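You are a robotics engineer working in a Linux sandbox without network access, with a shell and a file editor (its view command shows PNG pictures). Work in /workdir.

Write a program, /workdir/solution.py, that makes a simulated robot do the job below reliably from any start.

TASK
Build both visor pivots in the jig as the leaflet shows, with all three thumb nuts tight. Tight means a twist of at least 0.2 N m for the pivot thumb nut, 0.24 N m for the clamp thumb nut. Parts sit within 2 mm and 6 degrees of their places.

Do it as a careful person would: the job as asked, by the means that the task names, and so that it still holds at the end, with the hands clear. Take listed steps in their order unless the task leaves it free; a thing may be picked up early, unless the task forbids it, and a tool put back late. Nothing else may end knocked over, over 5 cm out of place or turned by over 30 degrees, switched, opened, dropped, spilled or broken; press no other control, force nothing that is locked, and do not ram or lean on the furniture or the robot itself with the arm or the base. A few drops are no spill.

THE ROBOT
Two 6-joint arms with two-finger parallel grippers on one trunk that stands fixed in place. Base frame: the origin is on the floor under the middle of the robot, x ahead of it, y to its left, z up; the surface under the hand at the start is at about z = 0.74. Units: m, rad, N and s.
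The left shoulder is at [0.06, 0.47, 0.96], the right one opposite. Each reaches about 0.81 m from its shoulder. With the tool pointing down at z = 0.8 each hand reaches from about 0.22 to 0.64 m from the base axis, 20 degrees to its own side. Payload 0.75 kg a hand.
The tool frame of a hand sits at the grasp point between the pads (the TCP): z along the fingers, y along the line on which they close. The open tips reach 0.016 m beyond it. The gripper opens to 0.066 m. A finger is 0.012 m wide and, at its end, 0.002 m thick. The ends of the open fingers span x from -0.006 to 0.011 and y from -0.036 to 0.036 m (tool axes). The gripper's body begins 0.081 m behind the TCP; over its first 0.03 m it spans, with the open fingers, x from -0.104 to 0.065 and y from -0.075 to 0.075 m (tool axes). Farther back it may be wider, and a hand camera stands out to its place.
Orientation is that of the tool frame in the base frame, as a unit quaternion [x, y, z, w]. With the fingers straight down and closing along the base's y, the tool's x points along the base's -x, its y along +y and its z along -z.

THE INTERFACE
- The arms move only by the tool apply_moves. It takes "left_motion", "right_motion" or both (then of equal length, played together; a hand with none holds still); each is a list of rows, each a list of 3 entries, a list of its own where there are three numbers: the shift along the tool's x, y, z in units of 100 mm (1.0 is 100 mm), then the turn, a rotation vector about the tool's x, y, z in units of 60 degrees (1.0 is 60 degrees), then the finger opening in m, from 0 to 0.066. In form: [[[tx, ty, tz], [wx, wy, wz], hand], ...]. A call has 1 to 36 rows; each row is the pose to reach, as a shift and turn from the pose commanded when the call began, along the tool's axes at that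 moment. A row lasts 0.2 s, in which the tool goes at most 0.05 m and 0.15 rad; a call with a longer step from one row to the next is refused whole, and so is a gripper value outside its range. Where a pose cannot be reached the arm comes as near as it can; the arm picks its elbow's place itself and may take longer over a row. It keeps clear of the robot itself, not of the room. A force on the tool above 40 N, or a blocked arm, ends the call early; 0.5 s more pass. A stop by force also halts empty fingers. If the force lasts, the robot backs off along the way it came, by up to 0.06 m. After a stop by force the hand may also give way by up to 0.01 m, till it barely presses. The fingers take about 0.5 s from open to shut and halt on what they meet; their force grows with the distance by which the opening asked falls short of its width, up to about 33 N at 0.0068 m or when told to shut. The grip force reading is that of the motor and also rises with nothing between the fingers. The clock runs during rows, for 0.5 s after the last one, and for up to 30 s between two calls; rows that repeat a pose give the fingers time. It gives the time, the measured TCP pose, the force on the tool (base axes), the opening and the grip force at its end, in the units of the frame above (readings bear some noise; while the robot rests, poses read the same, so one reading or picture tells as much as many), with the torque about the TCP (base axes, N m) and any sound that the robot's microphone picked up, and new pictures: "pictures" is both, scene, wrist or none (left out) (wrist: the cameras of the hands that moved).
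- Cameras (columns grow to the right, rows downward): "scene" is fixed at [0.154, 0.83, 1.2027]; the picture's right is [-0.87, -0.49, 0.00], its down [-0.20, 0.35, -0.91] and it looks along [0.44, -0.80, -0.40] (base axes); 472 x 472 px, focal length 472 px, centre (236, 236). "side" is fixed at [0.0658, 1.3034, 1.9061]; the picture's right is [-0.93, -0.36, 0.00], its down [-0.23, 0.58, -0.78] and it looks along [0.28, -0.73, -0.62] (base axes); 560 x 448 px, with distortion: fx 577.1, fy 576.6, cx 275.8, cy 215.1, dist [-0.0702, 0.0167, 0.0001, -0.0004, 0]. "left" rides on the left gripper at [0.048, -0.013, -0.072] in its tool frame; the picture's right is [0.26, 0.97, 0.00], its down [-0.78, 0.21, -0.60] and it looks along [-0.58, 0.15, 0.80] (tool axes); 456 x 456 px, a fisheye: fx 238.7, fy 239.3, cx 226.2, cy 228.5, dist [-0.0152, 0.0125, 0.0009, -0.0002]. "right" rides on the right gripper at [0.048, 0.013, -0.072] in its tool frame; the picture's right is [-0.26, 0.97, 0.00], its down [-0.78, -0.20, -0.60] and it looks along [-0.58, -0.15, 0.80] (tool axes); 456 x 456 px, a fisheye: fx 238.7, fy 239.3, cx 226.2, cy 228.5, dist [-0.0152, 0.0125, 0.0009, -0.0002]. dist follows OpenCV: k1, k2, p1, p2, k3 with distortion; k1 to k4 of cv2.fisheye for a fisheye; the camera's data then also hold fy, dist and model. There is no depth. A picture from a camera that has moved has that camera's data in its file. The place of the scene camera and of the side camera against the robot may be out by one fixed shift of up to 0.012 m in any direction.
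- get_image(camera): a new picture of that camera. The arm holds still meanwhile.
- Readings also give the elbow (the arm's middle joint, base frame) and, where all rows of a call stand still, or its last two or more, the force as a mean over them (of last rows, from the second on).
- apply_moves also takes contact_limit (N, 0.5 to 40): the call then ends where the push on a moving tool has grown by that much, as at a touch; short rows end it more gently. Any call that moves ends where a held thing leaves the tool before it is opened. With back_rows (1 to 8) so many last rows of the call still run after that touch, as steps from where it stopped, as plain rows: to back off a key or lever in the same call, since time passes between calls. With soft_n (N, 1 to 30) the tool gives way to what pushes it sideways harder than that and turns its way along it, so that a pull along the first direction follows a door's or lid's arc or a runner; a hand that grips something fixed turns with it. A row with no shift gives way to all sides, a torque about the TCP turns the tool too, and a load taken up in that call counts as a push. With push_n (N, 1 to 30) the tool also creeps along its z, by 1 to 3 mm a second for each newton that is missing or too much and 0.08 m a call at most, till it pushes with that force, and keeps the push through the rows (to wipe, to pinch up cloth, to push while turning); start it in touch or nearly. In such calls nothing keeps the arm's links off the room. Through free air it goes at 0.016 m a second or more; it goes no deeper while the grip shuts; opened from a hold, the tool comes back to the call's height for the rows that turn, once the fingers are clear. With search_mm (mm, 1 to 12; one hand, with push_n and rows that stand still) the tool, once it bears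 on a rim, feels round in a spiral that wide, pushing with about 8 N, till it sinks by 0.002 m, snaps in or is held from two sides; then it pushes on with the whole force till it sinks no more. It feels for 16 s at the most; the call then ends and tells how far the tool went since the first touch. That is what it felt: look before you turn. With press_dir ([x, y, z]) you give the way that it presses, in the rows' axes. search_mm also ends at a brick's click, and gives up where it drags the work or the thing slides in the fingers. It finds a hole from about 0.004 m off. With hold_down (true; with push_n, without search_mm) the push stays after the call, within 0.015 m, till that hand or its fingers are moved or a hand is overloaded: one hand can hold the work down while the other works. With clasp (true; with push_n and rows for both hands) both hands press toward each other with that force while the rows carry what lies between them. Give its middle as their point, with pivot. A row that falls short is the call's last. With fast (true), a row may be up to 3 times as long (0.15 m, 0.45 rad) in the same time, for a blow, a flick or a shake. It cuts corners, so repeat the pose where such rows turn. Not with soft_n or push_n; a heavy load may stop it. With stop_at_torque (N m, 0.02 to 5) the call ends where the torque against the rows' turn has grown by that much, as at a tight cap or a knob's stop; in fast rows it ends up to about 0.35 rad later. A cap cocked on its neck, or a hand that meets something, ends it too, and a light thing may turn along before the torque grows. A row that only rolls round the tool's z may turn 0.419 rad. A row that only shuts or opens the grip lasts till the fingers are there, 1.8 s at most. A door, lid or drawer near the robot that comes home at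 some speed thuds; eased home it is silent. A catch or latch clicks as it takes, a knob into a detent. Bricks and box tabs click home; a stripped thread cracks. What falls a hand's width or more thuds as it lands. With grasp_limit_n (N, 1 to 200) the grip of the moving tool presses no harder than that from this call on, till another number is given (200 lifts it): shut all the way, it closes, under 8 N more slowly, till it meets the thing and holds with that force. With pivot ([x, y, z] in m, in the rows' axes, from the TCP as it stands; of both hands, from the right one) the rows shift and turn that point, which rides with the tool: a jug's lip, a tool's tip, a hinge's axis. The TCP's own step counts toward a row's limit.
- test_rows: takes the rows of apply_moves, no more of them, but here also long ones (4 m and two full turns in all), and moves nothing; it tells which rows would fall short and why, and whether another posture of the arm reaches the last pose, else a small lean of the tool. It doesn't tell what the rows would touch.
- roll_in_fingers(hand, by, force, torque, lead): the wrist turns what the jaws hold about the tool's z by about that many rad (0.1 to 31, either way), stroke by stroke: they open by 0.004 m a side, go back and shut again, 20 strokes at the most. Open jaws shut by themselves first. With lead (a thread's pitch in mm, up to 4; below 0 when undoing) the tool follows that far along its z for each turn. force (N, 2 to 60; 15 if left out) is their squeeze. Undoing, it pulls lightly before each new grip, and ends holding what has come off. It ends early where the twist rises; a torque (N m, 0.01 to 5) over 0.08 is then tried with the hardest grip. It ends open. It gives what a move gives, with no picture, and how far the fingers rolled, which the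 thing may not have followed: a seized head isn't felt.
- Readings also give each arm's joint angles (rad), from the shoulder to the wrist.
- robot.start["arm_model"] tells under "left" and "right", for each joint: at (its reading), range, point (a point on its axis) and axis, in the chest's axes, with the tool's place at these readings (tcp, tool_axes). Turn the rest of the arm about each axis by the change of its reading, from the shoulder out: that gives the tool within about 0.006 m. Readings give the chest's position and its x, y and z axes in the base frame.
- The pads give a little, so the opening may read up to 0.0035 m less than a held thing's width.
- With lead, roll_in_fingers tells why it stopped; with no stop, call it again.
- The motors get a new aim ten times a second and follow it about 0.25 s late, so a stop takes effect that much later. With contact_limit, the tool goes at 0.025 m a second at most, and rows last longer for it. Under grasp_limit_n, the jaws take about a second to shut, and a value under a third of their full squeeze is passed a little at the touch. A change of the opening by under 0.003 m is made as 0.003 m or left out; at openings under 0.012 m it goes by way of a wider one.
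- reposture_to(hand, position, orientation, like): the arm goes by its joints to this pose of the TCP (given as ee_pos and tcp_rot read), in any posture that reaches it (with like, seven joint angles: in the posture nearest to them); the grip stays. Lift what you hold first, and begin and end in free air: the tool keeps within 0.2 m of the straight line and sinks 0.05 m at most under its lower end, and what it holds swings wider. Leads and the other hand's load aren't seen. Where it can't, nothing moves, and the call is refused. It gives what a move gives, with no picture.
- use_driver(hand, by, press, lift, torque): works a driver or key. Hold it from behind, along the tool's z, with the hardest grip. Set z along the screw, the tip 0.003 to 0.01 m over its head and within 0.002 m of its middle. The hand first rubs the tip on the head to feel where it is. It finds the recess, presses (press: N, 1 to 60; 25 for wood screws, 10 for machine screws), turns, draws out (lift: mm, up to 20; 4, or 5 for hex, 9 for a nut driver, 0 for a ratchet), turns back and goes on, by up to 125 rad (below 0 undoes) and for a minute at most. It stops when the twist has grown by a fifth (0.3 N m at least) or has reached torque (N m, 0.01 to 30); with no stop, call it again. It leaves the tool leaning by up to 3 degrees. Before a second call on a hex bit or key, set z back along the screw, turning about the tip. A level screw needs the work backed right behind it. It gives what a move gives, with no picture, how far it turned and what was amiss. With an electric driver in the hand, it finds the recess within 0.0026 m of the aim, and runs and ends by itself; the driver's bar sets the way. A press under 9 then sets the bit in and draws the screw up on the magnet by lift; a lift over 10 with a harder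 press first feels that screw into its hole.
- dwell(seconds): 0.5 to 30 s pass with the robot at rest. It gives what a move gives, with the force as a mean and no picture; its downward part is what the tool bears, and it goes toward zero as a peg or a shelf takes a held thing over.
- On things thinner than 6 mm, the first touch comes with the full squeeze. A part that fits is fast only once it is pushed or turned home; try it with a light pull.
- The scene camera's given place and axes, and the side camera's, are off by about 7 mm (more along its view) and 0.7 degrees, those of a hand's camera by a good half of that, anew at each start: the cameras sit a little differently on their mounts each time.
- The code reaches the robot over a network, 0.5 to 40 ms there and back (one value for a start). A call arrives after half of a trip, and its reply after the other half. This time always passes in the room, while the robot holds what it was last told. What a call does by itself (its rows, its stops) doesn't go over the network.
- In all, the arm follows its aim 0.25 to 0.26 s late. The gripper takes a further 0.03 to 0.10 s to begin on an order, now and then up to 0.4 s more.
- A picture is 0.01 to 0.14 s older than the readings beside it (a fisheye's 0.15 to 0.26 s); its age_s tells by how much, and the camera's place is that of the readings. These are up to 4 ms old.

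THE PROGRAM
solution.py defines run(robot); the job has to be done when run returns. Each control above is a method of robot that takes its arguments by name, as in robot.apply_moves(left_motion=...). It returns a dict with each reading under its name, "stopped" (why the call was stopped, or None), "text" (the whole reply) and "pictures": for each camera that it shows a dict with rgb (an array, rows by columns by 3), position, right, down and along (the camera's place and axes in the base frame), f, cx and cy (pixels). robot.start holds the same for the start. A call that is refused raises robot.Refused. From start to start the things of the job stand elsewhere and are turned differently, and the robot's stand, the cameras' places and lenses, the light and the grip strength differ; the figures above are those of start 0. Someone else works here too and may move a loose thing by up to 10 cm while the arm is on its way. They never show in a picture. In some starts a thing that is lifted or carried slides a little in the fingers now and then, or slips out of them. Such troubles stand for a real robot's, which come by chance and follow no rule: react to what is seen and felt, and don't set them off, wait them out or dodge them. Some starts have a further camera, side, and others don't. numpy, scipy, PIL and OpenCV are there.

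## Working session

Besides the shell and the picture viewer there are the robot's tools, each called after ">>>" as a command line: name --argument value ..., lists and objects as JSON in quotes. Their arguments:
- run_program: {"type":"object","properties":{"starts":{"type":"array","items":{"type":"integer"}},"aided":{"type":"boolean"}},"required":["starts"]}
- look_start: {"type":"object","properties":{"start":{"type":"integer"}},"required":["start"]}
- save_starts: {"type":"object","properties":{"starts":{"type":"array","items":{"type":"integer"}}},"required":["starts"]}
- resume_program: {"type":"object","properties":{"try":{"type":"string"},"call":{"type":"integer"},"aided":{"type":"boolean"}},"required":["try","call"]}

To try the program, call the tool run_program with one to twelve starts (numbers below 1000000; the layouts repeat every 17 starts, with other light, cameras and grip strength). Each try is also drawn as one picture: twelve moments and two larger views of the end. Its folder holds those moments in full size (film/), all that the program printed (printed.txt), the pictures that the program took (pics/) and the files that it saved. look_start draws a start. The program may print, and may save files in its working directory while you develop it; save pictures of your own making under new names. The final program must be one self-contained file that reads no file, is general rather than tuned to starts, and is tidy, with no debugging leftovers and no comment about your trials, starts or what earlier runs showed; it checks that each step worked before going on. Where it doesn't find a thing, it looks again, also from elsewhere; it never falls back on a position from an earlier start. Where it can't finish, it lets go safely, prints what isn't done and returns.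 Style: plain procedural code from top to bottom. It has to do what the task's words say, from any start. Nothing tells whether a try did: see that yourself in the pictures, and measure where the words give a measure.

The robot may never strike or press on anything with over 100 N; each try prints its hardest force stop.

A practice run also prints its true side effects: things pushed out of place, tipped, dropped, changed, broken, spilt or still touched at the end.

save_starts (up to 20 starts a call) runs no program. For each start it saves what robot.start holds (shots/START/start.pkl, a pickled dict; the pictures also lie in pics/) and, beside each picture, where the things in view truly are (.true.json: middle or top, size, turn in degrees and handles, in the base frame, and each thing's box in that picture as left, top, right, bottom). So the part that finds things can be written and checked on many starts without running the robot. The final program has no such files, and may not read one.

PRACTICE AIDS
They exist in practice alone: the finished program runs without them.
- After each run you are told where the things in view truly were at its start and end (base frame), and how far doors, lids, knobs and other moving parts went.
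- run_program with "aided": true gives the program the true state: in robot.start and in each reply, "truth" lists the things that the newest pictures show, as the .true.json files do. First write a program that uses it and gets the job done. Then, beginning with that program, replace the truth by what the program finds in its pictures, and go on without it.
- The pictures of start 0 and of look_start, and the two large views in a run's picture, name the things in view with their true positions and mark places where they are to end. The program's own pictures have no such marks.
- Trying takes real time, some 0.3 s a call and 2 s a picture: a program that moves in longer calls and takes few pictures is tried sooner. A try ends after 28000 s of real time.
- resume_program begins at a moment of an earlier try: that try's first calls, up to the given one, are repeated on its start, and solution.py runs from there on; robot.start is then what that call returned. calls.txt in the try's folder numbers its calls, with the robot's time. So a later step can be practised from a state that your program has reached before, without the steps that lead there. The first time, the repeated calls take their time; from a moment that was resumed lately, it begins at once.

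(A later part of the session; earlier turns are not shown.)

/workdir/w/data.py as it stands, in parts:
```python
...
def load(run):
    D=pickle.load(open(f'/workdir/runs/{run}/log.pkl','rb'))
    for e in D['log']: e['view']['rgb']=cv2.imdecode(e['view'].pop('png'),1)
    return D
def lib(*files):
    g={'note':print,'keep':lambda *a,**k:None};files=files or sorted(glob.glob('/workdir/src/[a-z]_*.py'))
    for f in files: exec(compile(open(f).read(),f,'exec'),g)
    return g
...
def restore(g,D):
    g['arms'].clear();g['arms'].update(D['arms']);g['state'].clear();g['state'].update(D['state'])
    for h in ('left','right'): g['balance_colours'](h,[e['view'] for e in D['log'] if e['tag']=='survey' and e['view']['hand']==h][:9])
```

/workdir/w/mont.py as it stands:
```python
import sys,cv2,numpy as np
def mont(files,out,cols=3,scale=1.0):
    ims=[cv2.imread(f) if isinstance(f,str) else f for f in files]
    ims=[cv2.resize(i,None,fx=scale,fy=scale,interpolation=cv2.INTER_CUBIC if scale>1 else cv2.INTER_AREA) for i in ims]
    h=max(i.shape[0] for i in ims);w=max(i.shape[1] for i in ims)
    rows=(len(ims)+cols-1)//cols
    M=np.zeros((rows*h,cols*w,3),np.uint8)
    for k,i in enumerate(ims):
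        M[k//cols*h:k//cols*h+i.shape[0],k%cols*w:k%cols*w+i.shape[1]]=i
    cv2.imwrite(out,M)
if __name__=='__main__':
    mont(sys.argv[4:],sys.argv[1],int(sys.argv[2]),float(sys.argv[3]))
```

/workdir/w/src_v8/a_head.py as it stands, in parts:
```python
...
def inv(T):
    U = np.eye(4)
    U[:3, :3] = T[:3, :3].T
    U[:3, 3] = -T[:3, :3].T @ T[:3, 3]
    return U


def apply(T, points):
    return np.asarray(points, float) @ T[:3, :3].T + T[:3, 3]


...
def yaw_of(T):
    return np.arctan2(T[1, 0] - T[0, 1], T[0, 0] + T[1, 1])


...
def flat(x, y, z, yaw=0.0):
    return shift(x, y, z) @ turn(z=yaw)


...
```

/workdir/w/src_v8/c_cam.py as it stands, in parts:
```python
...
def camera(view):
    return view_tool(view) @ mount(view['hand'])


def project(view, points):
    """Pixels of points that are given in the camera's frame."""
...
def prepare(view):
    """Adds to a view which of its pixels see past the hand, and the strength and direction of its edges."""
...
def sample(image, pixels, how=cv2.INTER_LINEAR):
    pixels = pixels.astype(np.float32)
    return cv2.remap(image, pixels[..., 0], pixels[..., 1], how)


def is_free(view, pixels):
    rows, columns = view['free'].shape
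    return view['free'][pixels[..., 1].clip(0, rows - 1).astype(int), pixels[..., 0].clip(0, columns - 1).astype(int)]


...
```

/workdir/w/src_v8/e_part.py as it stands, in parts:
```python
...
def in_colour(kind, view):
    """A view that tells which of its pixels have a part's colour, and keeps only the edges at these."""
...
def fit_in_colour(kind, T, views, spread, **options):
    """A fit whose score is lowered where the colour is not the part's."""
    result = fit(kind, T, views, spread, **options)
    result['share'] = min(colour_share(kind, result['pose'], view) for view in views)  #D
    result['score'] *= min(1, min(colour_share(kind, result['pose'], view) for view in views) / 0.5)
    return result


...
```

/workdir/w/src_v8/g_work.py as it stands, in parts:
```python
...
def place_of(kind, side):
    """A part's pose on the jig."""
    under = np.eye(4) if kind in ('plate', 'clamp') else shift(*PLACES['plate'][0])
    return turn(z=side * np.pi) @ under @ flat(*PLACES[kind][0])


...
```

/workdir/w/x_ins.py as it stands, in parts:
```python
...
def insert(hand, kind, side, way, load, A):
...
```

View /workdir/w/a.png

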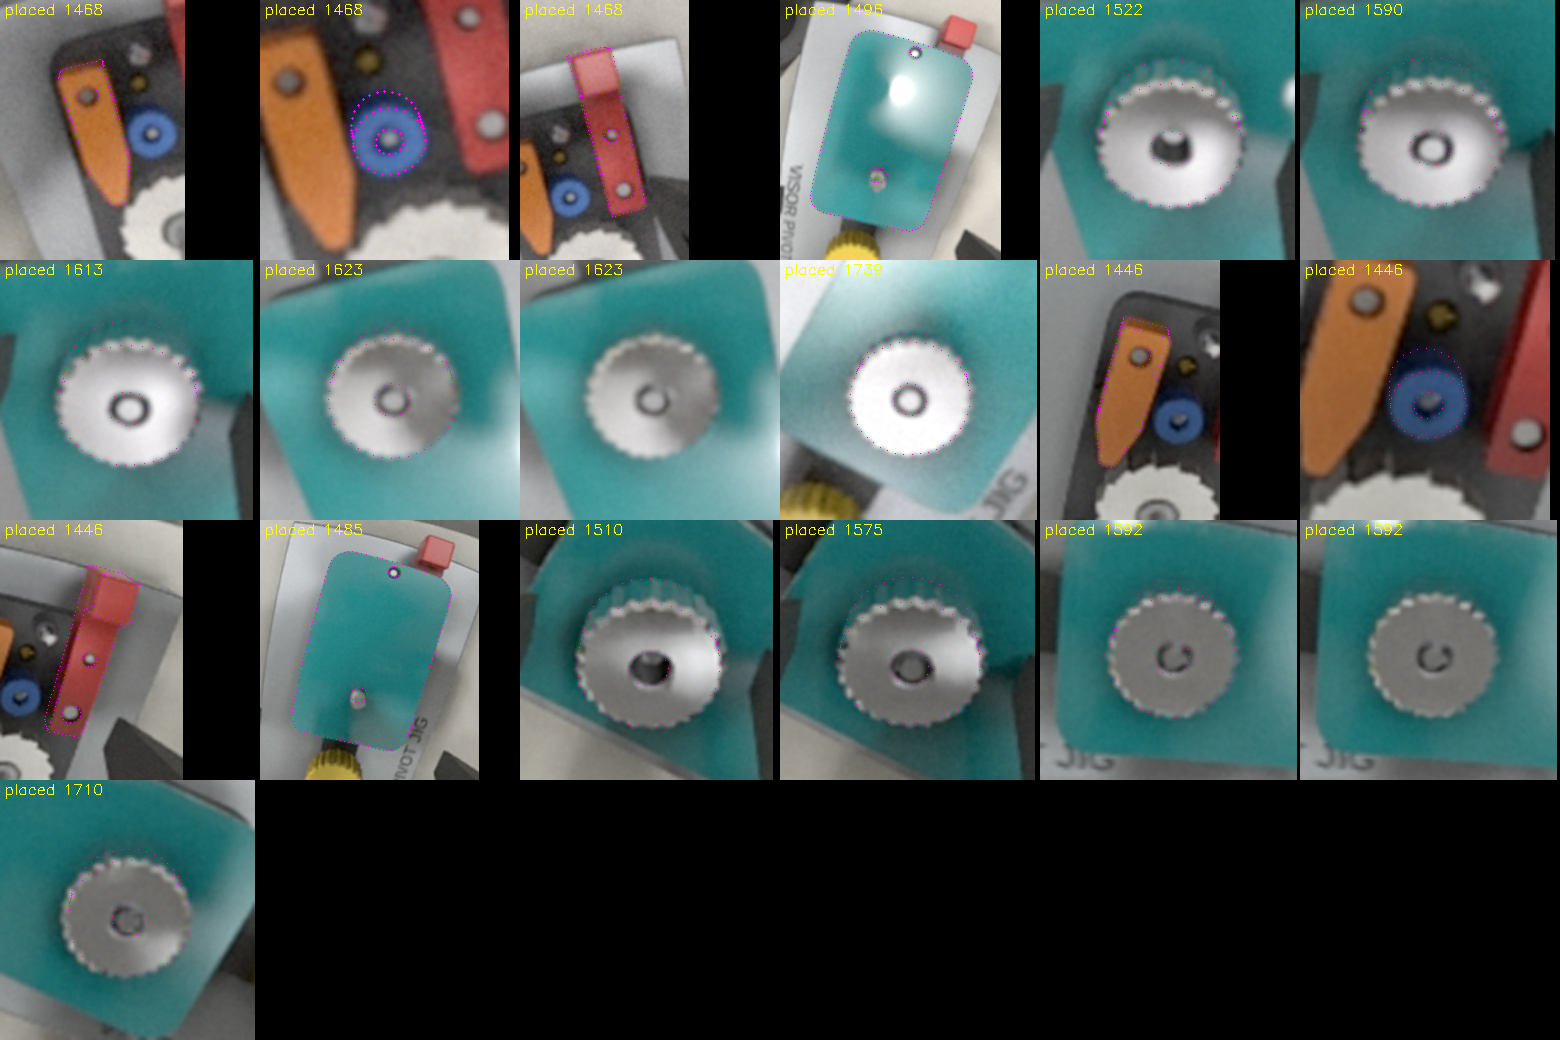

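```bash
cd /workdir && cat > w/t_knurl.py <<'EOF'
import sys;sys.path.insert(0,'w')
from data import *
g=lib();G=type('G',(),g);g['note']=lambda *a:None
def phase(view,T,R=(11.2,11.7,12.2,12.7),h=11):
    ang=np.radians(np.arange(360))
    rim=np.array([np.c_[r*np.cos(ang),r*np.sin(ang),np.full(360,h)] for r in R])
    px=G.project(view,G.apply(G.inv(G.camera(view))@T,rim))
    if px.min()<3 or px.max()>452: return None
    fr=G.is_free(G.prepare(view),px[1])
    if fr.mean()<.6: return None
    s=G.sample(G.prepare(view)['sharp'],px)
    s=s.reshape(len(R),360,-1)*fr[None,:,None]
    f=np.fft.fft(s,axis=1)
    c=f[:,24].sum(-1)
    return c,np.abs(f[:,20:29]).sum((0,2))
for run in sys.argv[1:]:
    D=load(run);restore(g,D);print(run)
    first=min(e['call'] for e in D['log'] if e.get('kind')=='nut' and e['tag']=='placed')
    for side in (0,1):
      out=[]
      for e in D['log']:
        if e['call']<first or 'jig' not in e: continue
        if not any(k=='nut' and (T[0,3]<0)==side for k,T in e['built']): continue
        T=e['jig']@G.place_of('nut',side);v=e['view']
        if phase(v,T) is None: continue
        r=G.fit_in_colour('nut',T,[G.in_colour('nut',v)],[1,1,.3,.005,.005,.001])
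        T2=G.flat(*r['pose'][:3,3],G.yaw_of(T))
        p=phase(v,T2)
        if p is None: continue
        c=p[0][1:].sum()
        out.append('%d:%.1f(%.1f)'%(e['call'],(-np.degrees(np.angle(c))/24)%15,p[1][4]/np.median(p[1])))
      print(' side',side,' '.join(out))
EOF
export OMP_NUM_THREADS=1 OPENBLAS_NUM_THREADS=1; python w/t_knurl.py 033_start102 033_start95 033_start94 033_start96 033_start97 033_start99 033_start100 033_start101
```

```text
033_start102
 side 0 1623:11.5(2.0) 1636:7.9(1.5) 1640:9.0(1.0) 1644:8.3(1.2)
 side 1 1739:11.6(6.1)
033_start95
 side 0 1592:3.3(1.2) 1710:0.0(0.6)
 side 1 1710:8.3(1.1)
033_start94
 side 0 883:4.9(1.2) 918:8.1(1.3) 946:7.0(0.9) 949:8.0(0.7) 1038:5.1(0.8)
 side 1 1038:7.6(1.3)
033_start96
 side 0 1090:9.3(1.1) 1221:7.3(2.4)
 side 1 1221:10.1(1.5)
033_start97
 side 0 1583:7.3(1.3) 1628:10.2(1.3) 1636:8.1(1.0) 1644:4.2(0.8) 1652:7.9(1.6) 1660:9.3(1.5) 1668:5.1(1.5) 1676:7.6(1.6) 1684:13.3(0.5) 1694:0.5(0.7) 1717:1.3(1.3) 1739:6.9(2.5)
 side 1 1739:5.6(1.7)
033_start99
 side 0 903:9.8(1.2) 944:7.9(0.9) 952:7.0(0.7) 960:7.4(0.7) 968:8.2(0.8) 976:8.0(0.5) 984:7.0(0.6) 992:7.0(1.0) 1000:5.7(0.7) 1009:5.7(0.8) 1026:9.5(0.9)
 side 1 1026:9.2(0.9)
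033_start100
 side 0 1476:12.9(1.8) 1595:13.9(1.8)
 side 1 1595:10.1(2.5)
033_start101
 side 0 718:10.8(3.3) 758:9.7(2.5) 766:9.8(2.1) 774:8.3(2.4) 837:10.4(3.3)
 side 1 837:3.3(2.9)
```

```bash
cd /workdir && cat > w/t_nutz.py <<'EOF'
import sys,pickle,glob,numpy as np
for run in sorted(glob.glob('/workdir/runs/031_*'))+sorted(glob.glob('/workdir/runs/02[0-9]_*')):
    try: D=pickle.load(open(run+'/log.pkl','rb'))
    except Exception as e: continue
    seq={}
    for e in D['log']:
        L=e.get('truth') or []
        J=[t for t in L if t['name']=='pivot jig']
        if not J: continue
        J=J[0]
        for t in L:
            if t['name']=='pivot thumb nut' and .788<t['centre'][2]<.7935:
                d=np.array(t['centre'][:2])-J['centre'][:2];x=d@[np.cos(np.radians(J['yaw'])),np.sin(np.radians(J['yaw']))]
                if abs(abs(x)-.054)<.003:
                    s=seq.setdefault(x>0,[]);item=(int(round(t['centre'][2]*1e3))-790,int((t['yaw']-J['yaw'])%360))
                    if not s or s[-1][1:]!=item: s.append((e['call'],)+item)
    if seq: print(run.split('/')[-1])
    for k,s in seq.items(): print('   ',' '.join('%d:z%d/%d'%i for i in s[-9:]))
EOF
python w/t_nutz.py; python - <<'EOF'
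import pickle
D=pickle.load(open('/workdir/runs/031_start60/log.pkl','rb')) if __import__('os').path.exists('/workdir/runs/031_start60/log.pkl') else None
import glob
D=pickle.load(open(sorted(glob.glob('/workdir/runs/031_*'))[0]+'/log.pkl','rb'))
for t in D['log'][-1]['truth']: print({k:v for k,v in t.items() if k!='box'})
EOF
```

```text
031_start67
    1088:z3/20 1096:z2/80 1104:z1/140 1112:z1/200 1124:z1/188 1134:z0/150 1157:z0/137 1170:z0/135
    1231:z3/153 1239:z2/214 1247:z1/273 1270:z1/234 1282:z1/221 1290:z0/274 1312:z0/239
031_start69
    1237:z3/123 1245:z2/184 1254:z1/245 1264:z1/304 1273:z0/236 1291:z0/224
    1357:z3/312 1365:z2/12 1374:z1/72 1382:z1/132 1391:z0/74 1405:z0/62
031_start71
    1618:z3/64 1626:z2/125 1634:z1/184 1642:z1/244 1651:z0/170 1671:z0/158
    1743:z3/205 1752:z2/265 1761:z1/325 1769:z1/25 1778:z0/332 1791:z0/320
031_start74
    817:z3/268 826:z2/328 835:z1/28 843:z1/88 856:z0/30 873:z0/10
    932:z3/278 940:z2/338 948:z1/38 957:z1/98 966:z0/29 982:z0/21
031_start78
    943:z3/209 951:z2/269 959:z1/329 967:z1/29 976:z0/330 992:z0/313
    1071:z3/337 1079:z2/37 1087:z1/97 1095:z1/157 1104:z0/93 1122:z0/78
031_start79
    1388:z3/95 1396:z2/155 1404:z2/214 1412:z1/274 1421:z0/188 1434:z0/177
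    1546:z3/355 1554:z2/56 1562:z1/116 1570:z1/175 1580:z0/112 1598:z0/99
031_start85
    702:z3/339 710:z2/40 719:z1/100 728:z1/160 738:z0/88 762:z0/60 827:z0/59 869:z0/60
    835:z3/113 843:z2/172 852:z2/233 860:z1/293 869:z1/190 892:z0/157 899:z0/156
031_start89
    960:z3/180 968:z2/240 976:z1/300 984:z1/0 993:z0/303 1016:z0/282 1024:z0/280 1076:z0/281
    1084:z3/165 1092:z2/225 1100:z1/285 1108:z1/345 1120:z1/331 1129:z0/305 1148:z0/292
031_start90
    1589:z3/222 1597:z2/280 1605:z1/342 1613:z1/42 1623:z0/324 1634:z0/310 1702:z0/311 1741:z0/310 1753:z0/311
    1692:z3/84 1702:z2/144 1710:z1/204 1718:z1/264 1741:z0/225 1753:z0/210
028_start60
    941:z3/339 949:z2/40 958:z1/100 966:z1/160 975:z0/119 994:z0/105 1041:z0/106 1049:z0/105 1099:z0/106
    1065:z3/268 1073:z2/328 1081:z1/28 1090:z1/88 1099:z0/43 1109:z0/34
028_start62
    877:z3/90 885:z2/150 893:z1/210 902:z1/269 911:z0/204 926:z0/195
    1016:z3/260 1024:z2/319 1032:z1/20 1041:z1/80 1050:z0/24 1064:z0/12
028_start63
    777:z3/92 785:z2/153 793:z2/212 801:z1/272 810:z0/205 826:z0/198 846:z1/198 884:z0/198 940:z1/198
    884:z3/23 892:z2/82 900:z1/143 908:z1/203 917:z0/146 940:z0/132 962:z0/131 1013:z0/130
028_start65
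    728:z3/270 736:z2/330 745:z1/31 753:z1/90 762:z0/40 776:z0/23 919:z0/24 938:z0/23
    851:z3/56 859:z2/116 867:z1/176 875:z1/236 887:z1/223 896:z0/187 919:z0/162 938:z0/160
028_start66
    829:z3/303 837:z2/2 845:z1/63 853:z1/124 862:z0/55 885:z0/42 907:z0/40
    961:z3/24 970:z2/84 978:z1/144 986:z1/204 995:z0/144 1018:z0/127 1035:z0/125
028_start70
    807:z3/82 815:z2/142 823:z1/202 831:z1/262 840:z0/193 858:z0/181 931:z1/181 939:z0/181
    931:z3/131 939:z2/191 947:z1/250 955:z1/311 964:z0/252 976:z0/246
028_start72
    998:z3/215 1006:z2/275 1014:z1/335 1022:z1/35 1031:z0/346 1054:z0/332 1077:z0/319 1099:z0/318
    1158:z3/169 1166:z2/229 1174:z1/289 1182:z1/349 1191:z0/308 1214:z0/296 1236:z0/295
028_start73
    1060:z3/196 1069:z2/255 1078:z1/316 1086:z1/15 1095:z1/309 1118:z0/292 1140:z0/291
    1198:z3/87 1206:z2/147 1214:z1/207 1222:z1/267 1232:z1/218 1241:z0/211
{'name': 'pivot jig', 'centre': [0.403, 0.033, 0.761], 'size': [0.26, 0.1, 0.043], 'yaw': -88.0, 'tilt': 0, 'foot_top_z': [0.74, 0.783]}
{'name': 'back plate', 'centre': [0.401, 0.095, 0.778], 'size': [0.104, 0.055, 0.037], 'yaw': 92.0, 'tilt': 0, 'foot_top_z': [0.759, 0.796]}
{'name': 'ratchet wheel', 'centre': [0.401, 0.087, 0.772], 'size': [0.037, 0.037, 0.009], 'yaw': -38.0, 'tilt': 0, 'foot_top_z': [0.767, 0.776]}
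{'name': 'pawl', 'centre': [0.384, 0.12, 0.772], 'size': [0.04, 0.012, 0.009], 'yaw': 90.0, 'tilt': 0, 'foot_top_z': [0.767, 0.776]}
{'name': 'buffer', 'centre': [0.398, 0.119, 0.772], 'size': [0.013, 0.012, 0.009], 'yaw': 92.0, 'tilt': 0, 'foot_top_z': [0.767, 0.776]}
{'name': 'release catch', 'centre': [0.416, 0.137, 0.775], 'size': [0.056, 0.012, 0.016], 'yaw': 92.0, 'tilt': 0, 'foot_top_z': [0.767, 0.783]}
{'name': 'pivot cover', 'centre': [0.4, 0.105, 0.781], 'size': [0.084, 0.055, 0.008], 'yaw': 91.0, 'tilt': 0, 'foot_top_z': [0.777, 0.785]}
{'name': 'back plate', 'centre': [0.405, -0.029, 0.778], 'size': [0.104, 0.055, 0.037], 'yaw': -89.0, 'tilt': 0, 'foot_top_z': [0.759, 0.796]}
{'name': 'ratchet wheel', 'centre': [0.405, -0.021, 0.772], 'size': [0.037, 0.037, 0.009], 'yaw': -28.0, 'tilt': 0, 'foot_top_z': [0.767, 0.776]}
{'name': 'pawl', 'centre': [0.421, -0.055, 0.772], 'size': [0.04, 0.012, 0.009], 'yaw': -90.0, 'tilt': 0, 'foot_top_z': [0.767, 0.776]}
{'name': 'release catch', 'centre': [0.39, -0.072, 0.775], 'size': [0.056, 0.012, 0.016], 'yaw': -87.0, 'tilt': 0, 'foot_top_z': [0.767, 0.783]}
{'name': 'pivot cover', 'centre': [0.404, -0.04, 0.781], 'size': [0.084, 0.055, 0.008], 'yaw': -89.0, 'tilt': 0, 'foot_top_z': [0.777, 0.785]}
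{'name': 'pivot thumb nut', 'centre': [0.401, 0.087, 0.79], 'size': [0.026, 0.026, 0.011], 'yaw': 47.0, 'tilt': 0, 'foot_top_z': [0.785, 0.796]}
{'name': 'pivot thumb nut', 'centre': [0.404, -0.021, 0.79], 'size': [0.026, 0.026, 0.011], 'yaw': 151.0, 'tilt': 0, 'foot_top_z': [0.785, 0.796]}
{'name': 'clamp thumb nut', 'centre': [0.403, 0.033, 0.775], 'size': [0.032, 0.032, 0.016], 'yaw': 118.0, 'tilt': 0, 'foot_top_z': [0.767, 0.783]}
{'name': 'grey parts board', 'centre': [0.44, 0.359, 0.744], 'size': [0.24, 0.25, 0.008], 'yaw': -90.0, 'tilt': 0, 'foot_top_z': [0.74, 0.748]}
```

```bash
cd /workdir && cat > w/t_pawl.py <<'EOF'
import sys,pickle,glob,re,numpy as np
for run in sorted(glob.glob('/workdir/runs/031_*'))+sorted(glob.glob('/workdir/runs/028_*')):
    try: D=pickle.load(open(run+'/log.pkl','rb'))
    except Exception as e: continue
    txt=open(run+'/dbg.txt').read()
    steps=[(int(c),re.sub(r"[(' ,)]",'',l)[:3]+re.sub(r"\D",'',l)) for c,l in re.findall(r'\[(\d+) \d+s\] ===== (.*)',txt)]
    watch=re.findall(r'WATCH (\S+)',txt)
    seq={};cl=[]
    for e in D['log']:
        L=e.get('truth') or []
        J=[t for t in L if t['name']=='pivot jig']
        if not J: continue
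        J=J[0];lab=([l for c,l in steps if c<e['call']] or ['-'])[-1]
        for t in L:
            d=np.array(t['centre'][:2])-J['centre'][:2];c,s=np.cos(np.radians(J['yaw'])),np.sin(np.radians(J['yaw']));x,y=d@[c,s],d@[-s,c]
            if t['name']=='pawl' and abs(t['centre'][2]-.772)<.0015 and abs(abs(x)-.088)<.003 and abs(abs(y)-.016)<.006:
                a=(t['yaw']-J['yaw']+90)%180-90
                seq.setdefault(x>0,{}).setdefault(lab,[]).append(int(a))
            if t['name']=='clamp thumb nut' and abs(x)<.003 and lab[:3] not in('cla','pla'): cl.append(int(t['yaw']-J['yaw'])%360)
    if seq: print(run.split('/')[-1],'watch',watch,'clamp',cl[:1],cl[-1:])
    for k,s in seq.items(): print('   ',' '.join('%s:%s'%(l,v[-1]) for l,v in s.items()))
EOF
python w/t_pawl.py
```

```text
031_start67 watch ['2.22', '1.26', '-0.04'] clamp [207] [206]
    paw1:-1 paw0:-2 buf0:-2 buf1:2 cat1:2 cat0:2 whe0:2 whe1:0 cov1:-2 cov0:-2 nut0:-2 nut1:-2
    paw0:-2 buf0:-2 buf1:-2 cat1:-2 cat0:-1 whe0:-1 whe1:-1 cov1:-1 cov0:-1 nut0:-2 nut1:-2
031_start69 watch ['3.43', '2.22', '1.39', '0.04'] clamp [219] [219]
    paw1:-1 paw0:-1 buf0:-1 buf1:6 cat1:6 cat0:6 whe0:6 whe1:0 cov1:0 cov0:0 nut0:0 nut1:0
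    paw0:-2 buf0:-2 buf1:-2 cat1:-2 cat0:-2 whe0:-2 whe1:-1 cov1:-1 cov0:2 nut0:4 nut1:4
031_start71 watch ['1.44', '1.83', '5.69', '3.59', '1.44'] clamp [334] [359]
    paw1:-1 paw0:-1 buf0:-1 buf1:-2 cat1:2 cat0:2 whe0:2 whe1:-3 cov1:-3 cov0:-3 nut0:-3 nut1:-4
    paw0:2 buf0:-1 buf1:7 cat1:7 cat0:3 whe0:0 whe1:1 cov1:3 cov0:-4 nut0:-1 nut1:-1
031_start74 watch ['1.75', '0.25'] clamp [92] [91]
    paw1:-2 paw0:-2 buf0:-2 buf1:-2 cat1:-2 cat0:-2 whe0:-2 whe1:-2 cov1:-2 cov0:-2 nut0:-2 nut1:-2
    paw0:-3 buf0:-3 buf1:-3 cat1:-3 cat0:-3 whe0:-1 whe1:5 cov1:5 cov0:-4 nut0:-3 nut1:-3
031_start76 watch ['-0.12'] clamp [35] [39]
    paw1:-2 paw0:-2 buf0:-2 buf1:-1 cat1:-1 cat0:-1 whe0:-1 whe1:-1 cov1:-1 cov0:-1
    paw0:-1 buf0:3 buf1:3 cat1:3 cat0:3 whe0:0 whe1:0 cov1:0 cov0:0
031_start78 watch ['3.05', '-0.04'] clamp [213] [213]
    paw1:-2 paw0:-2 buf0:-2 buf1:-3 cat1:-3 cat0:-3 whe0:-3 whe1:-3 cov1:-3 cov0:-3 nut0:-3 nut1:0
    paw0:-2 buf0:-2 buf1:-2 cat1:-2 cat0:-2 whe0:-2 whe1:-2 cov1:-2 cov0:-2 nut0:-2 nut1:-2
031_start79 watch ['5.78', '7.35', '6.12', '6.21', '0.05'] clamp [200] [200]
    paw1:-2 paw0:-2 buf0:-2 buf1:5 cat1:5 cat0:5 whe0:5 whe1:-1 cov1:-1 cov0:-1 nut0:-1 nut1:-1
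    paw0:-2 buf0:-2 buf1:-2 cat1:-2 cat0:-2 whe0:-2 whe1:-2 cov1:-2 cov0:-2 nut0:-1 nut1:-1
031_start81 watch ['3.05', '3.68', '-0.07'] clamp [273] [273]
    paw1:-3 paw0:-3 buf0:-3 buf1:-3
    paw0:-2 buf0:-2 buf1:-2
031_start85 watch ['0.06'] clamp [335] [335]
    paw1:-3 paw0:-3 buf0:-3 buf1:-2 cat1:-1 cat0:-1 whe0:-1 whe1:-1 cov1:-1 cov0:-1 nut0:-1 nut1:-1
    paw0:-1 buf0:-1 buf1:-1 cat1:-1 cat0:-1 whe0:-1 whe1:-1 cov1:-1 cov0:-1 nut0:-1 nut1:-1
031_start89 watch ['4.13', '-0.02'] clamp [213] [214]
    paw1:-2 paw0:-2 buf0:-2 buf1:-2 cat1:-2 cat0:-2 whe0:-2 whe1:-2 cov1:-2 cov0:-2 nut0:-2 nut1:-1
    paw0:-3 buf0:-3 buf1:-3 cat1:-3 cat0:-3 whe0:-3 whe1:-3 cov1:-3 cov0:-2 nut0:-1 nut1:-1
031_start90 watch ['5.81', '1.89', '4.68', '3.23', '2.12'] clamp [162] [161]
    paw1:-2 paw0:-2 buf0:0 buf1:-4 cat1:-4 cat0:-4 whe0:-4 whe1:-4 cov1:-3 cov0:-1 nut0:-1 nut1:0
    paw0:-3 buf0:-3 buf1:-3 cat1:-2 cat0:-2 whe0:-1 whe1:-1 cov1:-1 cov0:0 nut0:1 nut1:1
031_start92 watch ['5.85', '6.43', '3.32', '2.38', '0.05'] clamp [334] [334]
    paw1:-2 paw0:11 buf0:15
    paw0:-2 buf0:-6
028_start60 watch ['1.66', '0.67', '0.65', '5.42', '5.94', '6.52'] clamp [212] [241]
    paw1:-2 paw0:1 buf0:5 buf1:0 cat1:2 cat0:5 whe0:6 whe1:-1 cov1:-1 cov0:1 nut0:4 nut1:4
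    paw0:-1 buf0:-1 buf1:-1 cat1:0 cat0:1 whe0:-3 whe1:-3 cov1:-3 cov0:-3 nut0:-2 nut1:-2
028_start61 watch ['-1.11'] clamp [29] [29]
    paw1:-5 paw0:-4 buf0:-4 buf1:-4 cat1:-4 cat0:-4 whe0:-4 whe1:-4 cov1:-4 cov0:-4 nut0:-4
    paw0:-2 buf0:-2 buf1:-2 cat1:-2 cat0:-2 whe0:-2 whe1:-2 cov1:-2 cov0:-2 nut0:-1
028_start62 watch ['6.63', '7.26', '-6.95'] clamp [49] [63]
    paw1:-3 paw0:-3 buf0:-3 buf1:-2 cat1:-2 cat0:-2 whe0:-2 whe1:-2 cov1:-2 cov0:-2 nut0:-2 nut1:-4
    paw0:-2 buf0:-2 buf1:-2 cat1:-1 cat0:3 whe0:-4 whe1:-1 cov1:-1 cov0:-1 nut0:-1 nut1:-1
028_start63 watch ['-6.08'] clamp [238] [247]
    paw1:-2 paw0:-2 buf0:-2 buf1:-2 cat1:-2 cat0:-2 whe0:-2 whe1:-3 cov1:-3 cov0:-3 nut0:-2 nut1:-4
    paw0:-3 buf0:-3 buf1:-1 cat1:0 cat0:1 whe0:-4 whe1:-3 cov1:-2 cov0:-1 nut0:3 nut1:6
028_start65 watch ['0.02'] clamp [327] [328]
    paw1:-2 paw0:-2 buf0:-2 buf1:-1 cat1:-1 cat0:-1 whe0:-1 whe1:-1 cov1:-1 cov0:-1 nut0:-1 nut1:-2
    paw0:-3 buf0:-2 buf1:-2 cat1:-2 cat0:-2 whe0:-2 whe1:-2 cov1:-2 cov0:-2 nut0:-1 nut1:-1
028_start66 watch ['4.16', '-6.55'] clamp [331] [350]
    paw1:-2 paw0:-2 buf0:-2 buf1:-2 cat1:-2 cat0:-2 whe0:-2 whe1:-3 cov1:-3 cov0:-3 nut0:-3 nut1:-3
    paw0:-3 buf0:-3 buf1:0 cat1:2 cat0:3 whe0:-3 whe1:-1 cov1:0 cov0:-1 nut0:-1 nut1:0
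028_start68 watch ['0.25'] clamp [319] [319]
    paw1:-3 paw0:-3
028_start70 watch ['2.79', '0.20'] clamp [39] [70]
    paw1:-2 paw0:-1 buf0:-1 buf1:0 cat1:0 cat0:0 whe0:0 whe1:-1 cov1:-1 cov0:-1 nut0:0 nut1:2
    paw0:-3 buf0:-1 buf1:7 cat1:7 cat0:0 whe0:-1 whe1:1 cov1:3 cov0:1 nut0:3 nut1:4
028_start72 watch ['5.31', '5.91', '2.97', '7.14', '4.29', '5.64'] clamp [356] [21]
    paw1:-2 paw0:1 buf0:7 buf1:-2 cat1:-2 cat0:4 whe0:6 whe1:-2 cov1:1 cov0:5 nut0:6 nut1:6
    paw0:-2 buf0:-2 buf1:-2 cat1:-2 cat0:-2 whe0:-2 whe1:-2 cov1:-2 cov0:-2 nut0:1 nut1:1
028_start73 watch ['3.88', '4.31', '3.84', '3.95', '3.23', '3.88'] clamp [198] [218]
    paw1:-1 paw0:-1 buf0:2 buf1:-1 cat1:0 cat0:3 whe0:5 whe1:-1 cov1:1 cov0:6 nut0:6 nut1:6
    paw0:-2 buf0:-2 buf1:-3 cat1:-3 cat0:-3 whe0:-3 whe1:-3 cov1:-3 cov0:-2 nut0:-1 nut1:-1
028_start75 watch ['0.03'] clamp [209] [209]
    paw1:-2 paw0:-2 buf0:-2 buf1:-2 cat1:-2 cat0:-2 whe0:-2 whe1:-1 cov1:0
    paw0:-1 buf0:-1 buf1:-1 cat1:-1 cat0:-1 whe0:-1 whe1:-1 cov1:-1
```

```bash
cd /workdir && cat > w/t_pawl2.py <<'EOF'
import sys,glob,re,numpy as np
for run in sorted(glob.glob('/workdir/runs/03[23]_*')):
    txt=open(run+'/dbg.txt').read();seq={0:[],1:[]};lab=None
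    for l in txt.split('\n'):
        m=re.search(r"===== \('(\w+)', (\d)\)",l)
        if m: lab=(m[1][:3],int(m[2]))
        m=re.search(r'placed pawl \[(.*?)\] (\S+)',l)
        if m and float(m[2])>.5:
            v=[float(x) for x in m[1].split()];seq[lab[1]].append('%s:%.0f'%(lab[0],np.degrees(v[5]/1e3)-2.3*(run.split('/')[-1][:3]=='033')-1.7*(run.split('/')[-1][:3]=='032')))
    print(run.split('/')[-1],'watch',re.findall(r'WATCH (\S+)',txt))
    for k in (0,1): print('    ',k,' '.join(seq[k]))
EOF
python w/t_pawl2.py; grep -n "pawl=" w/src_v7/g_work.py
```

```text
032_start109 watch ['2.83', '3.78', '2.20', '0.30']
     0 paw:-2 buf:-2 whe:-1 cov:3 cov:-0
     1 paw:-1 buf:-1 whe:-1 cov:-1
032_start77 watch ['1.20', '-0.19']
     0 paw:-3 buf:-3 whe:-3 cov:-3
     1 paw:-1 buf:-1 whe:-1 cov:-1
032_start80 watch ['6.02', '0.19']
     0 paw:-1 buf:-1 whe:-2 cov:-2
     1 paw:-2 buf:-2 whe:-2 cov:-2 cov:-2
032_start82 watch ['0.96', '1.30', '2.40', '1.24', '1.15']
     0 paw:-2 buf:-2 whe:4 whe:-2 cov:-1
     1 paw:-2 buf:-1 whe:1 whe:2 whe:-0 cov:1
032_start83 watch ['2.14', '2.01', '0.93', '0.95', '0.63']
     0 paw:-2 buf:-2 whe:-2 cov:-2
     1 paw:-2 buf:0 whe:4 whe:-3 cov:-2
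032_start84 watch ['5.05', '0.34']
     0 paw:-2 buf:-2 whe:-2 cov:-2
     1 paw:-1 buf:-1 whe:2 whe:-1 cov:-0
032_start86 watch []
     0 
     1 
032_start87 watch ['1.09', '0.17']
     0 paw:-2 buf:-2 whe:2 whe:-1 cov:-1
     1 paw:-1 buf:-0 whe:-1 cov:-1
032_start88 watch ['1.86', '0.13']
     0 paw:-2 buf:-2 whe:-2 whe:-3 cov:-2
     1 paw:-0 buf:-0 whe:-1 cov:-1
032_start91 watch ['0.92', '0.46', '0.02']
     0 paw:-2 buf:-2 whe:-2 cov:-2
     1 paw:-1 buf:-2 whe:-2 cov:-1
032_start93 watch ['-0.03']
     0 paw:-1 buf:-2 whe:-1 cov:-2
     1 paw:-2 buf:-2 whe:-2 cov:-2
032_start98 watch ['1.63', '-0.04']
     0 paw:-1 buf:-1 whe:-1 cov:-1
     1 paw:-1 buf:-1 buf:-1 whe:-2 cov:-1
033_start100 watch ['1.78', '2.57', '1.74', '5.36', '0.68']
     0 paw:-1 buf:-1 whe:-1 cov:-1
     1 paw:-3 buf:-1 whe:-0 cov:-1
033_start101 watch ['0.03']
     0 paw:-2 buf:-2 buf:-2 whe:-2 cov:-2
     1 paw:-2 buf:-2 buf:-2 whe:1 whe:-1 cov:-1
033_start102 watch ['7.08', '4.55', '1.95', '6.72', '4.49']
     0 paw:-2 buf:-2 whe:3 whe:4 whe:-2 cov:-1
     1 paw:-2 buf:-2 whe:-0 cov:-1
033_start103 watch ['1.19', '1.25', '-0.01']
     0 paw:-2 buf:-2 whe:-2 cov:-2
     1 paw:-4 buf:-4 whe:-3 cov:-4
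033_start105 watch ['0.07']
     0 paw:-2 buf:-2 whe:-1 cov:-2
     1 paw:-2 buf:-2 whe:-2 cov:-2
033_start106 watch ['-0.10']
     0 paw:-3 buf:-2 whe:-2 cov:-2
     1 paw:-2 buf:-2 whe:-1 cov:-2
033_start107 watch ['1.25', '0.69', '4.47', '0.18']
     0 paw:-2 buf:-2 whe:-3 cov:-3
     1 paw:-2 buf:-2 whe:1 whe:-3 cov:-3
033_start94 watch ['1.70', '0.23']
     0 paw:-2 buf:-2 whe:-2 cov:-1
     1 paw:-3 buf:-3 whe:-2 cov:-3
033_start95 watch ['0.70', '1.40', '1.10', '2.35', '3.37']
     0 paw:-2 buf:-3 whe:-1 cov:6 cov:-3
     1 paw:-3 buf:-2 whe:-2 cov:-3 cov:-2
033_start96 watch ['1.37', '2.93', '0.09']
     0 paw:-1 buf:-1 whe:-1 cov:-1
     1 paw:-2 buf:-3 whe:-2 cov:-1
033_start97 watch ['5.83', '3.48', '3.89', '2.19', '5.30']
     0 paw:-1 buf:-1 whe:-1 cov:-1
     1 paw:-3 buf:-3 whe:-2 cov:-2
033_start99 watch ['1.71', '-0.01']
     0 paw:-3 buf:-3 whe:-3 cov:-3
     1 paw:-2 buf:-2 whe:-3 cov:-3
10:              pawl=((47, 16, 8, -0.03), 0, [(8.0, 0, 1)]),
```

```bash
cd /workdir && cat w/t_clamp.py | head -40; cat > w/t_phase.py <<'EOF'
import sys,pickle,glob,re,numpy as np
rows=[]
for run in sorted(glob.glob('/workdir/runs/0[23][0-9]_*')):
    try: txt=open(run+'/dbg.txt').read()
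    except: continue
    L=txt.split('\n');out=[]
    for i,l in enumerate(L):
        m=re.search(r'WATCH (\S+)',l)
        if m and i+1<len(L):
            t=re.search(r'TRUE clamp 0 \[(.*?)\]',L[i+1])
            if t:
                v=[float(x) for x in t[1].split()];out.append((v[5],float(m[1])))
    if out: print(run.split('/')[-1],' '.join('%.0f:%.1f'%o for o in out)); rows+=[(run.split('/')[-1],)+o for o in out]
pickle.dump(rows,open('/tmp/rows.pkl','wb'))
EOF
python w/t_phase.py
```

```text
import sys,re,glob
for r in sorted(glob.glob('/workdir/runs/%s*'%sys.argv[1])):
    o=[];on=False;tw=[];y=None
    for l in open(r+'/dbg.txt'):
        if '=====' in l: on="'clamp'" in l
        if not on: continue
        if 'twist' in l and '>' not in l: tw.append(float(l.split()[4]));continue
        m=re.search(r'TRUE clamp 0 \[(.*)\]',l)
        if m:
            if tw: o.append('(%d:%.2f)'%(len(tw),max(tw)));tw=[]
            v=m[1].split();y=float(v[5])
            if float(v[2])<1: o.append('%d'%y)
        if 'WATCH' in l:
            if tw: o.append('(%d:%.2f)'%(len(tw),max(tw)));tw=[]
            o.append('W%s\n    '%l.split()[3])
        if 'BRISK' in l: p=l.split();o.append(('U' if p[3][0]=='-' else 'B')+'[%.1f,%s,%s]'%(float(p[4]),p[5],p[6]))
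        if 'MISHAP' in l: o.append('MISHAP\n')
    print(r[-7:],' '.join(o)[:1100])
027_start48 -29:2.8 -29:0.0 -34:2.8 -49:3.1 -52:2.7 -50:3.2 -45:4.3 -28:-0.2 -49:3.2 -34:0.1 -34:-0.1
028_start60 52:1.7 36:0.7 35:0.7 39:5.4 40:5.9 42:6.5
028_start61 29:-1.1
028_start62 -133:6.6 -133:7.3 -131:-7.0
028_start63 -122:-6.1
028_start65 -33:0.0
028_start66 -27:4.2 -29:-6.5
028_start68 139:0.2
028_start70 -123:2.8 -141:0.2
028_start72 -180:5.3 -180:5.9 -176:3.0 -180:7.1 -172:4.3 -177:5.6
028_start73 24:3.9 22:4.3 24:3.8 23:4.0 26:3.2 27:3.9
028_start75 -151:0.0
029_start63 65:1.3
030_start63 93:2.0 -51:0.7
031_start67 -61:2.2 152:1.3 27:-0.0
031_start69 -76:3.4 111:2.2 -29:1.4 -141:0.0
031_start71 -147:1.4 118:1.8 -9:5.7 -152:3.6 94:1.4
031_start74 31:1.8 -88:0.2
031_start76 -145:-0.1
031_start78 -12:3.0 -147:-0.0
031_start79 -121:5.8 87:7.3 -61:6.1 146:6.2 20:0.1
031_start81 -152:3.0 49:3.7 -87:-0.1
031_start85 155:0.1
031_start89 177:4.1 33:-0.0
031_start90 -2:5.8 -148:1.9 57:4.7 -91:3.2 123:2.1
031_start92 161:5.8 56:6.4 -88:3.3 92:2.4 -26:0.1
```

```bash
cd /workdir && cat > w/t_phase2.py <<'EOF'
import sys,re,glob
for r in sorted(glob.glob('/workdir/runs/%s*'%sys.argv[1])):
    o=[];on=False;tw=[];y=None;print(r[-7:])
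    for l in open(r+'/dbg.txt'):
        if '=====' in l: on="'clamp'" in l
        if not on: continue
        if 'twist' in l and '>' not in l: tw.append(float(l.split()[4]));continue
        m=re.search(r'TRUE clamp 0 \[(.*)\]',l)
        if m:
            if tw: o.append('('+' '.join('%d'%(100*t) for t in tw)+')');tw=[]
            v=m[1].split();y=float(v[5])
            if float(v[2])<1: o.append('%d'%(y%60))
            if w: print('    ',' '.join(o[-8:]),w);o=[];w=None
        else: w=None
        if 'WATCH' in l:
            if tw: o.append('('+' '.join('%d'%(100*t) for t in tw)+')');tw=[]
            w='W%s'%l.split()[3]
EOF
python w/t_phase2.py 031
```

```text
start67
     16 20 (23 15 21 24 19 25 25 39 40 38 34 47) 59 W2.22
     0 45 44 (22 22 16 20 22 19 33 38 34 44) 32 W1.26
     32 44 44 (9 8 10 28 24 21 27 32 37 36 46) 27 W-0.04
start69
     50 1 (39 33 35 40 40 41 40 38 41 38 46) 44 W3.43
     44 42 12 (20 16 30 25 35 31 31 37 33 31 23 28 32 42 45) 51 W2.22
     51 40 47 (21 20 20 22 22 30 26 28 35 38 44) 31 W1.39
     31 17 39 (46) 39 W0.04
start71
     28 46 (20 28 30 31 27 36 44) 33 W1.44
     34 0 58 (26 28 13 21 45) 58 W1.83
     58 14 7 (33 35 28 34 39 38 37 38 37 40 37 40 46) 51 W5.69
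     51 56 49 (21 27 21 25 25 28 42 35 25 26 19 18 25 33 39 40) 27 (16 35 16 25 27 39 33 57) 28 W3.59
     28 28 44 (24 25 28 32 43) 34 W1.44
start74
     44 (21 33 26 25 18 20 17 16 15 21 31 34 39 42) 31 W1.75
     31 53 35 (34 52) 32 W0.25
start76
     36 46 (28 30 22 33 54) 35 W-0.12
start78
     33 58 (35 27 23 25 26 36 38 40 36 38 39 35 46) 48 W3.05
     48 32 34 (21 21 33 50) 33 W-0.04
start79
     59 18 (21 14 25 18 34 31 31 38 30 24 20 16 6 25 26 30) 57 (19 21 10 25 23 41 39 44) 59 W5.78
     0 58 45 (17 28 20 30 36 38 30 35 32 28 28 24 18 19 10 21) 23 (30 26 15 28 14 19 35 33 41 43) 27 W7.35
     27 29 24 (33 19 18 25 25 23 23 21 21 21 23 31 32 38 33 35) 59 (24 17 27 27 37 39 36 39 45) 59 W6.12
     59 54 55 (19 13 17 19 18 15 12 21 20 24 13 19 28 33 32 33) 27 (18 14 25 18 21 34 31 26 40 42 42) 26 W6.21
     27 29 20 (44) 20 W0.05
start81
     15 44 (34 26 28 24 35 33 28 35 30 39 36 40 41 35 32 30) 25 (42 52) 28 W3.05
     28 44 0 (27 35 33 40 41 39 38 33 45) 49 W3.68
     50 11 46 (14 21 19 23 24 20 38 42) 33 W-0.07
start85
     56 35 (38 56) 35 W0.06
start89
     47 33 (28 28 21 19 30 24 27 27 31 23 27 23 33 37 32 34) 0 (28 32 37 37 40 49) 57 W4.13
     58 39 40 (19 15 31 44) 33 W-0.02
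start90
     10 11 (28 31 31 36 39 40 35 30 45) 58 W5.81
     59 56 49 (22 24 27 32 30 26 27 33 32 21 17 32 30 42) 32 W1.89
     32 26 20 (19 21 23 22 26 30 36 28 28 31 18 26 38 37 38 38) 56 (14 23 13 26 34 39 34 49) 57 W4.68
     57 57 51 (17 14 13 17 23 23 27 30 28 13 20 30 36 33 37 40) 26 (28 23 20 30 34 43) 29 W3.23
     29 25 8 (28 40 40 49) 3 W2.12
start92
     12 0 (17 24 22 20 37 23 33 31 27 37 30 47) 41 W5.85
     41 54 9 (24 27 32 34 34 32 18 28 30 27 19 10 19 21 38 33) 51 (23 17 21 28 37 38 41 43) 56 W6.43
     56 20 42 (37 32 27 22 23 24 25 14 25 28 36 28 41 35 48) 32 W3.32
     32 16 48 (25 26 20 27 18 36 39 34 33 32 41 32 33 32 30 20) 31 (33 38 35 43) 32 W2.38
     32 23 35 (43) 34 W0.05
```

```bash
cd /workdir && for s in 94 95 96 97 99 100 101 102 103 105 106 107; do echo "== $s"; grep -nE "MISHAP|force on the tool|above 40|blocked|thud|crack|sound|heard" runs/033_start$s/dbg.txt | sed -E 's/^[0-9]+://; s/ +/ /g' | cut -c1-210; done
```

```text
== 94
[891 1752s] MISHAP the nut is not where it seemed to be
== 95
[1027 1913s] MISHAP the pawl is not where it seemed to be
[1380 2609s] MISHAP the cover has tipped in the fingers
== 96
[151 353s] MISHAP the clamp is not where it seemed to be
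== 97
[1090 1955s] MISHAP the pawl is not where it seemed to be
== 99
[110 280s] MISHAP the plate slipped out of the fingers
== 100
[88 226s] MISHAP the plate slipped out of the fingers
== 101
[314 637s] MISHAP the buffer does not go down on its pin
[376 775s] MISHAP the buffer is not where it seemed to be
== 102
[94 237s] > apply_moves ['stopped in row 7 (right hand): the force on the tool passed its limit at 40 N (the readings are from after the stop); the commanded pose is now the measured one']
[134 315s] MISHAP the plate is not where it seemed to be
== 103
== 105
== 106
[44 130s] > apply_moves ['stopped in row 4 (right hand): the force on the tool passed its limit at 40 N (the readings are from after the stop); the commanded pose is now the measured one']
[46 132s] > apply_moves ['stopped in row 4 (right hand): the force on the tool passed its limit at 40 N (the readings are from after the stop); the commanded pose is now the measured one']
[60 161s] > apply_moves ['stopped in row 5 (right hand): the force on the tool passed its limit at 40 N (the readings are from after the stop); the commanded pose is now the measured one']
== 107
```

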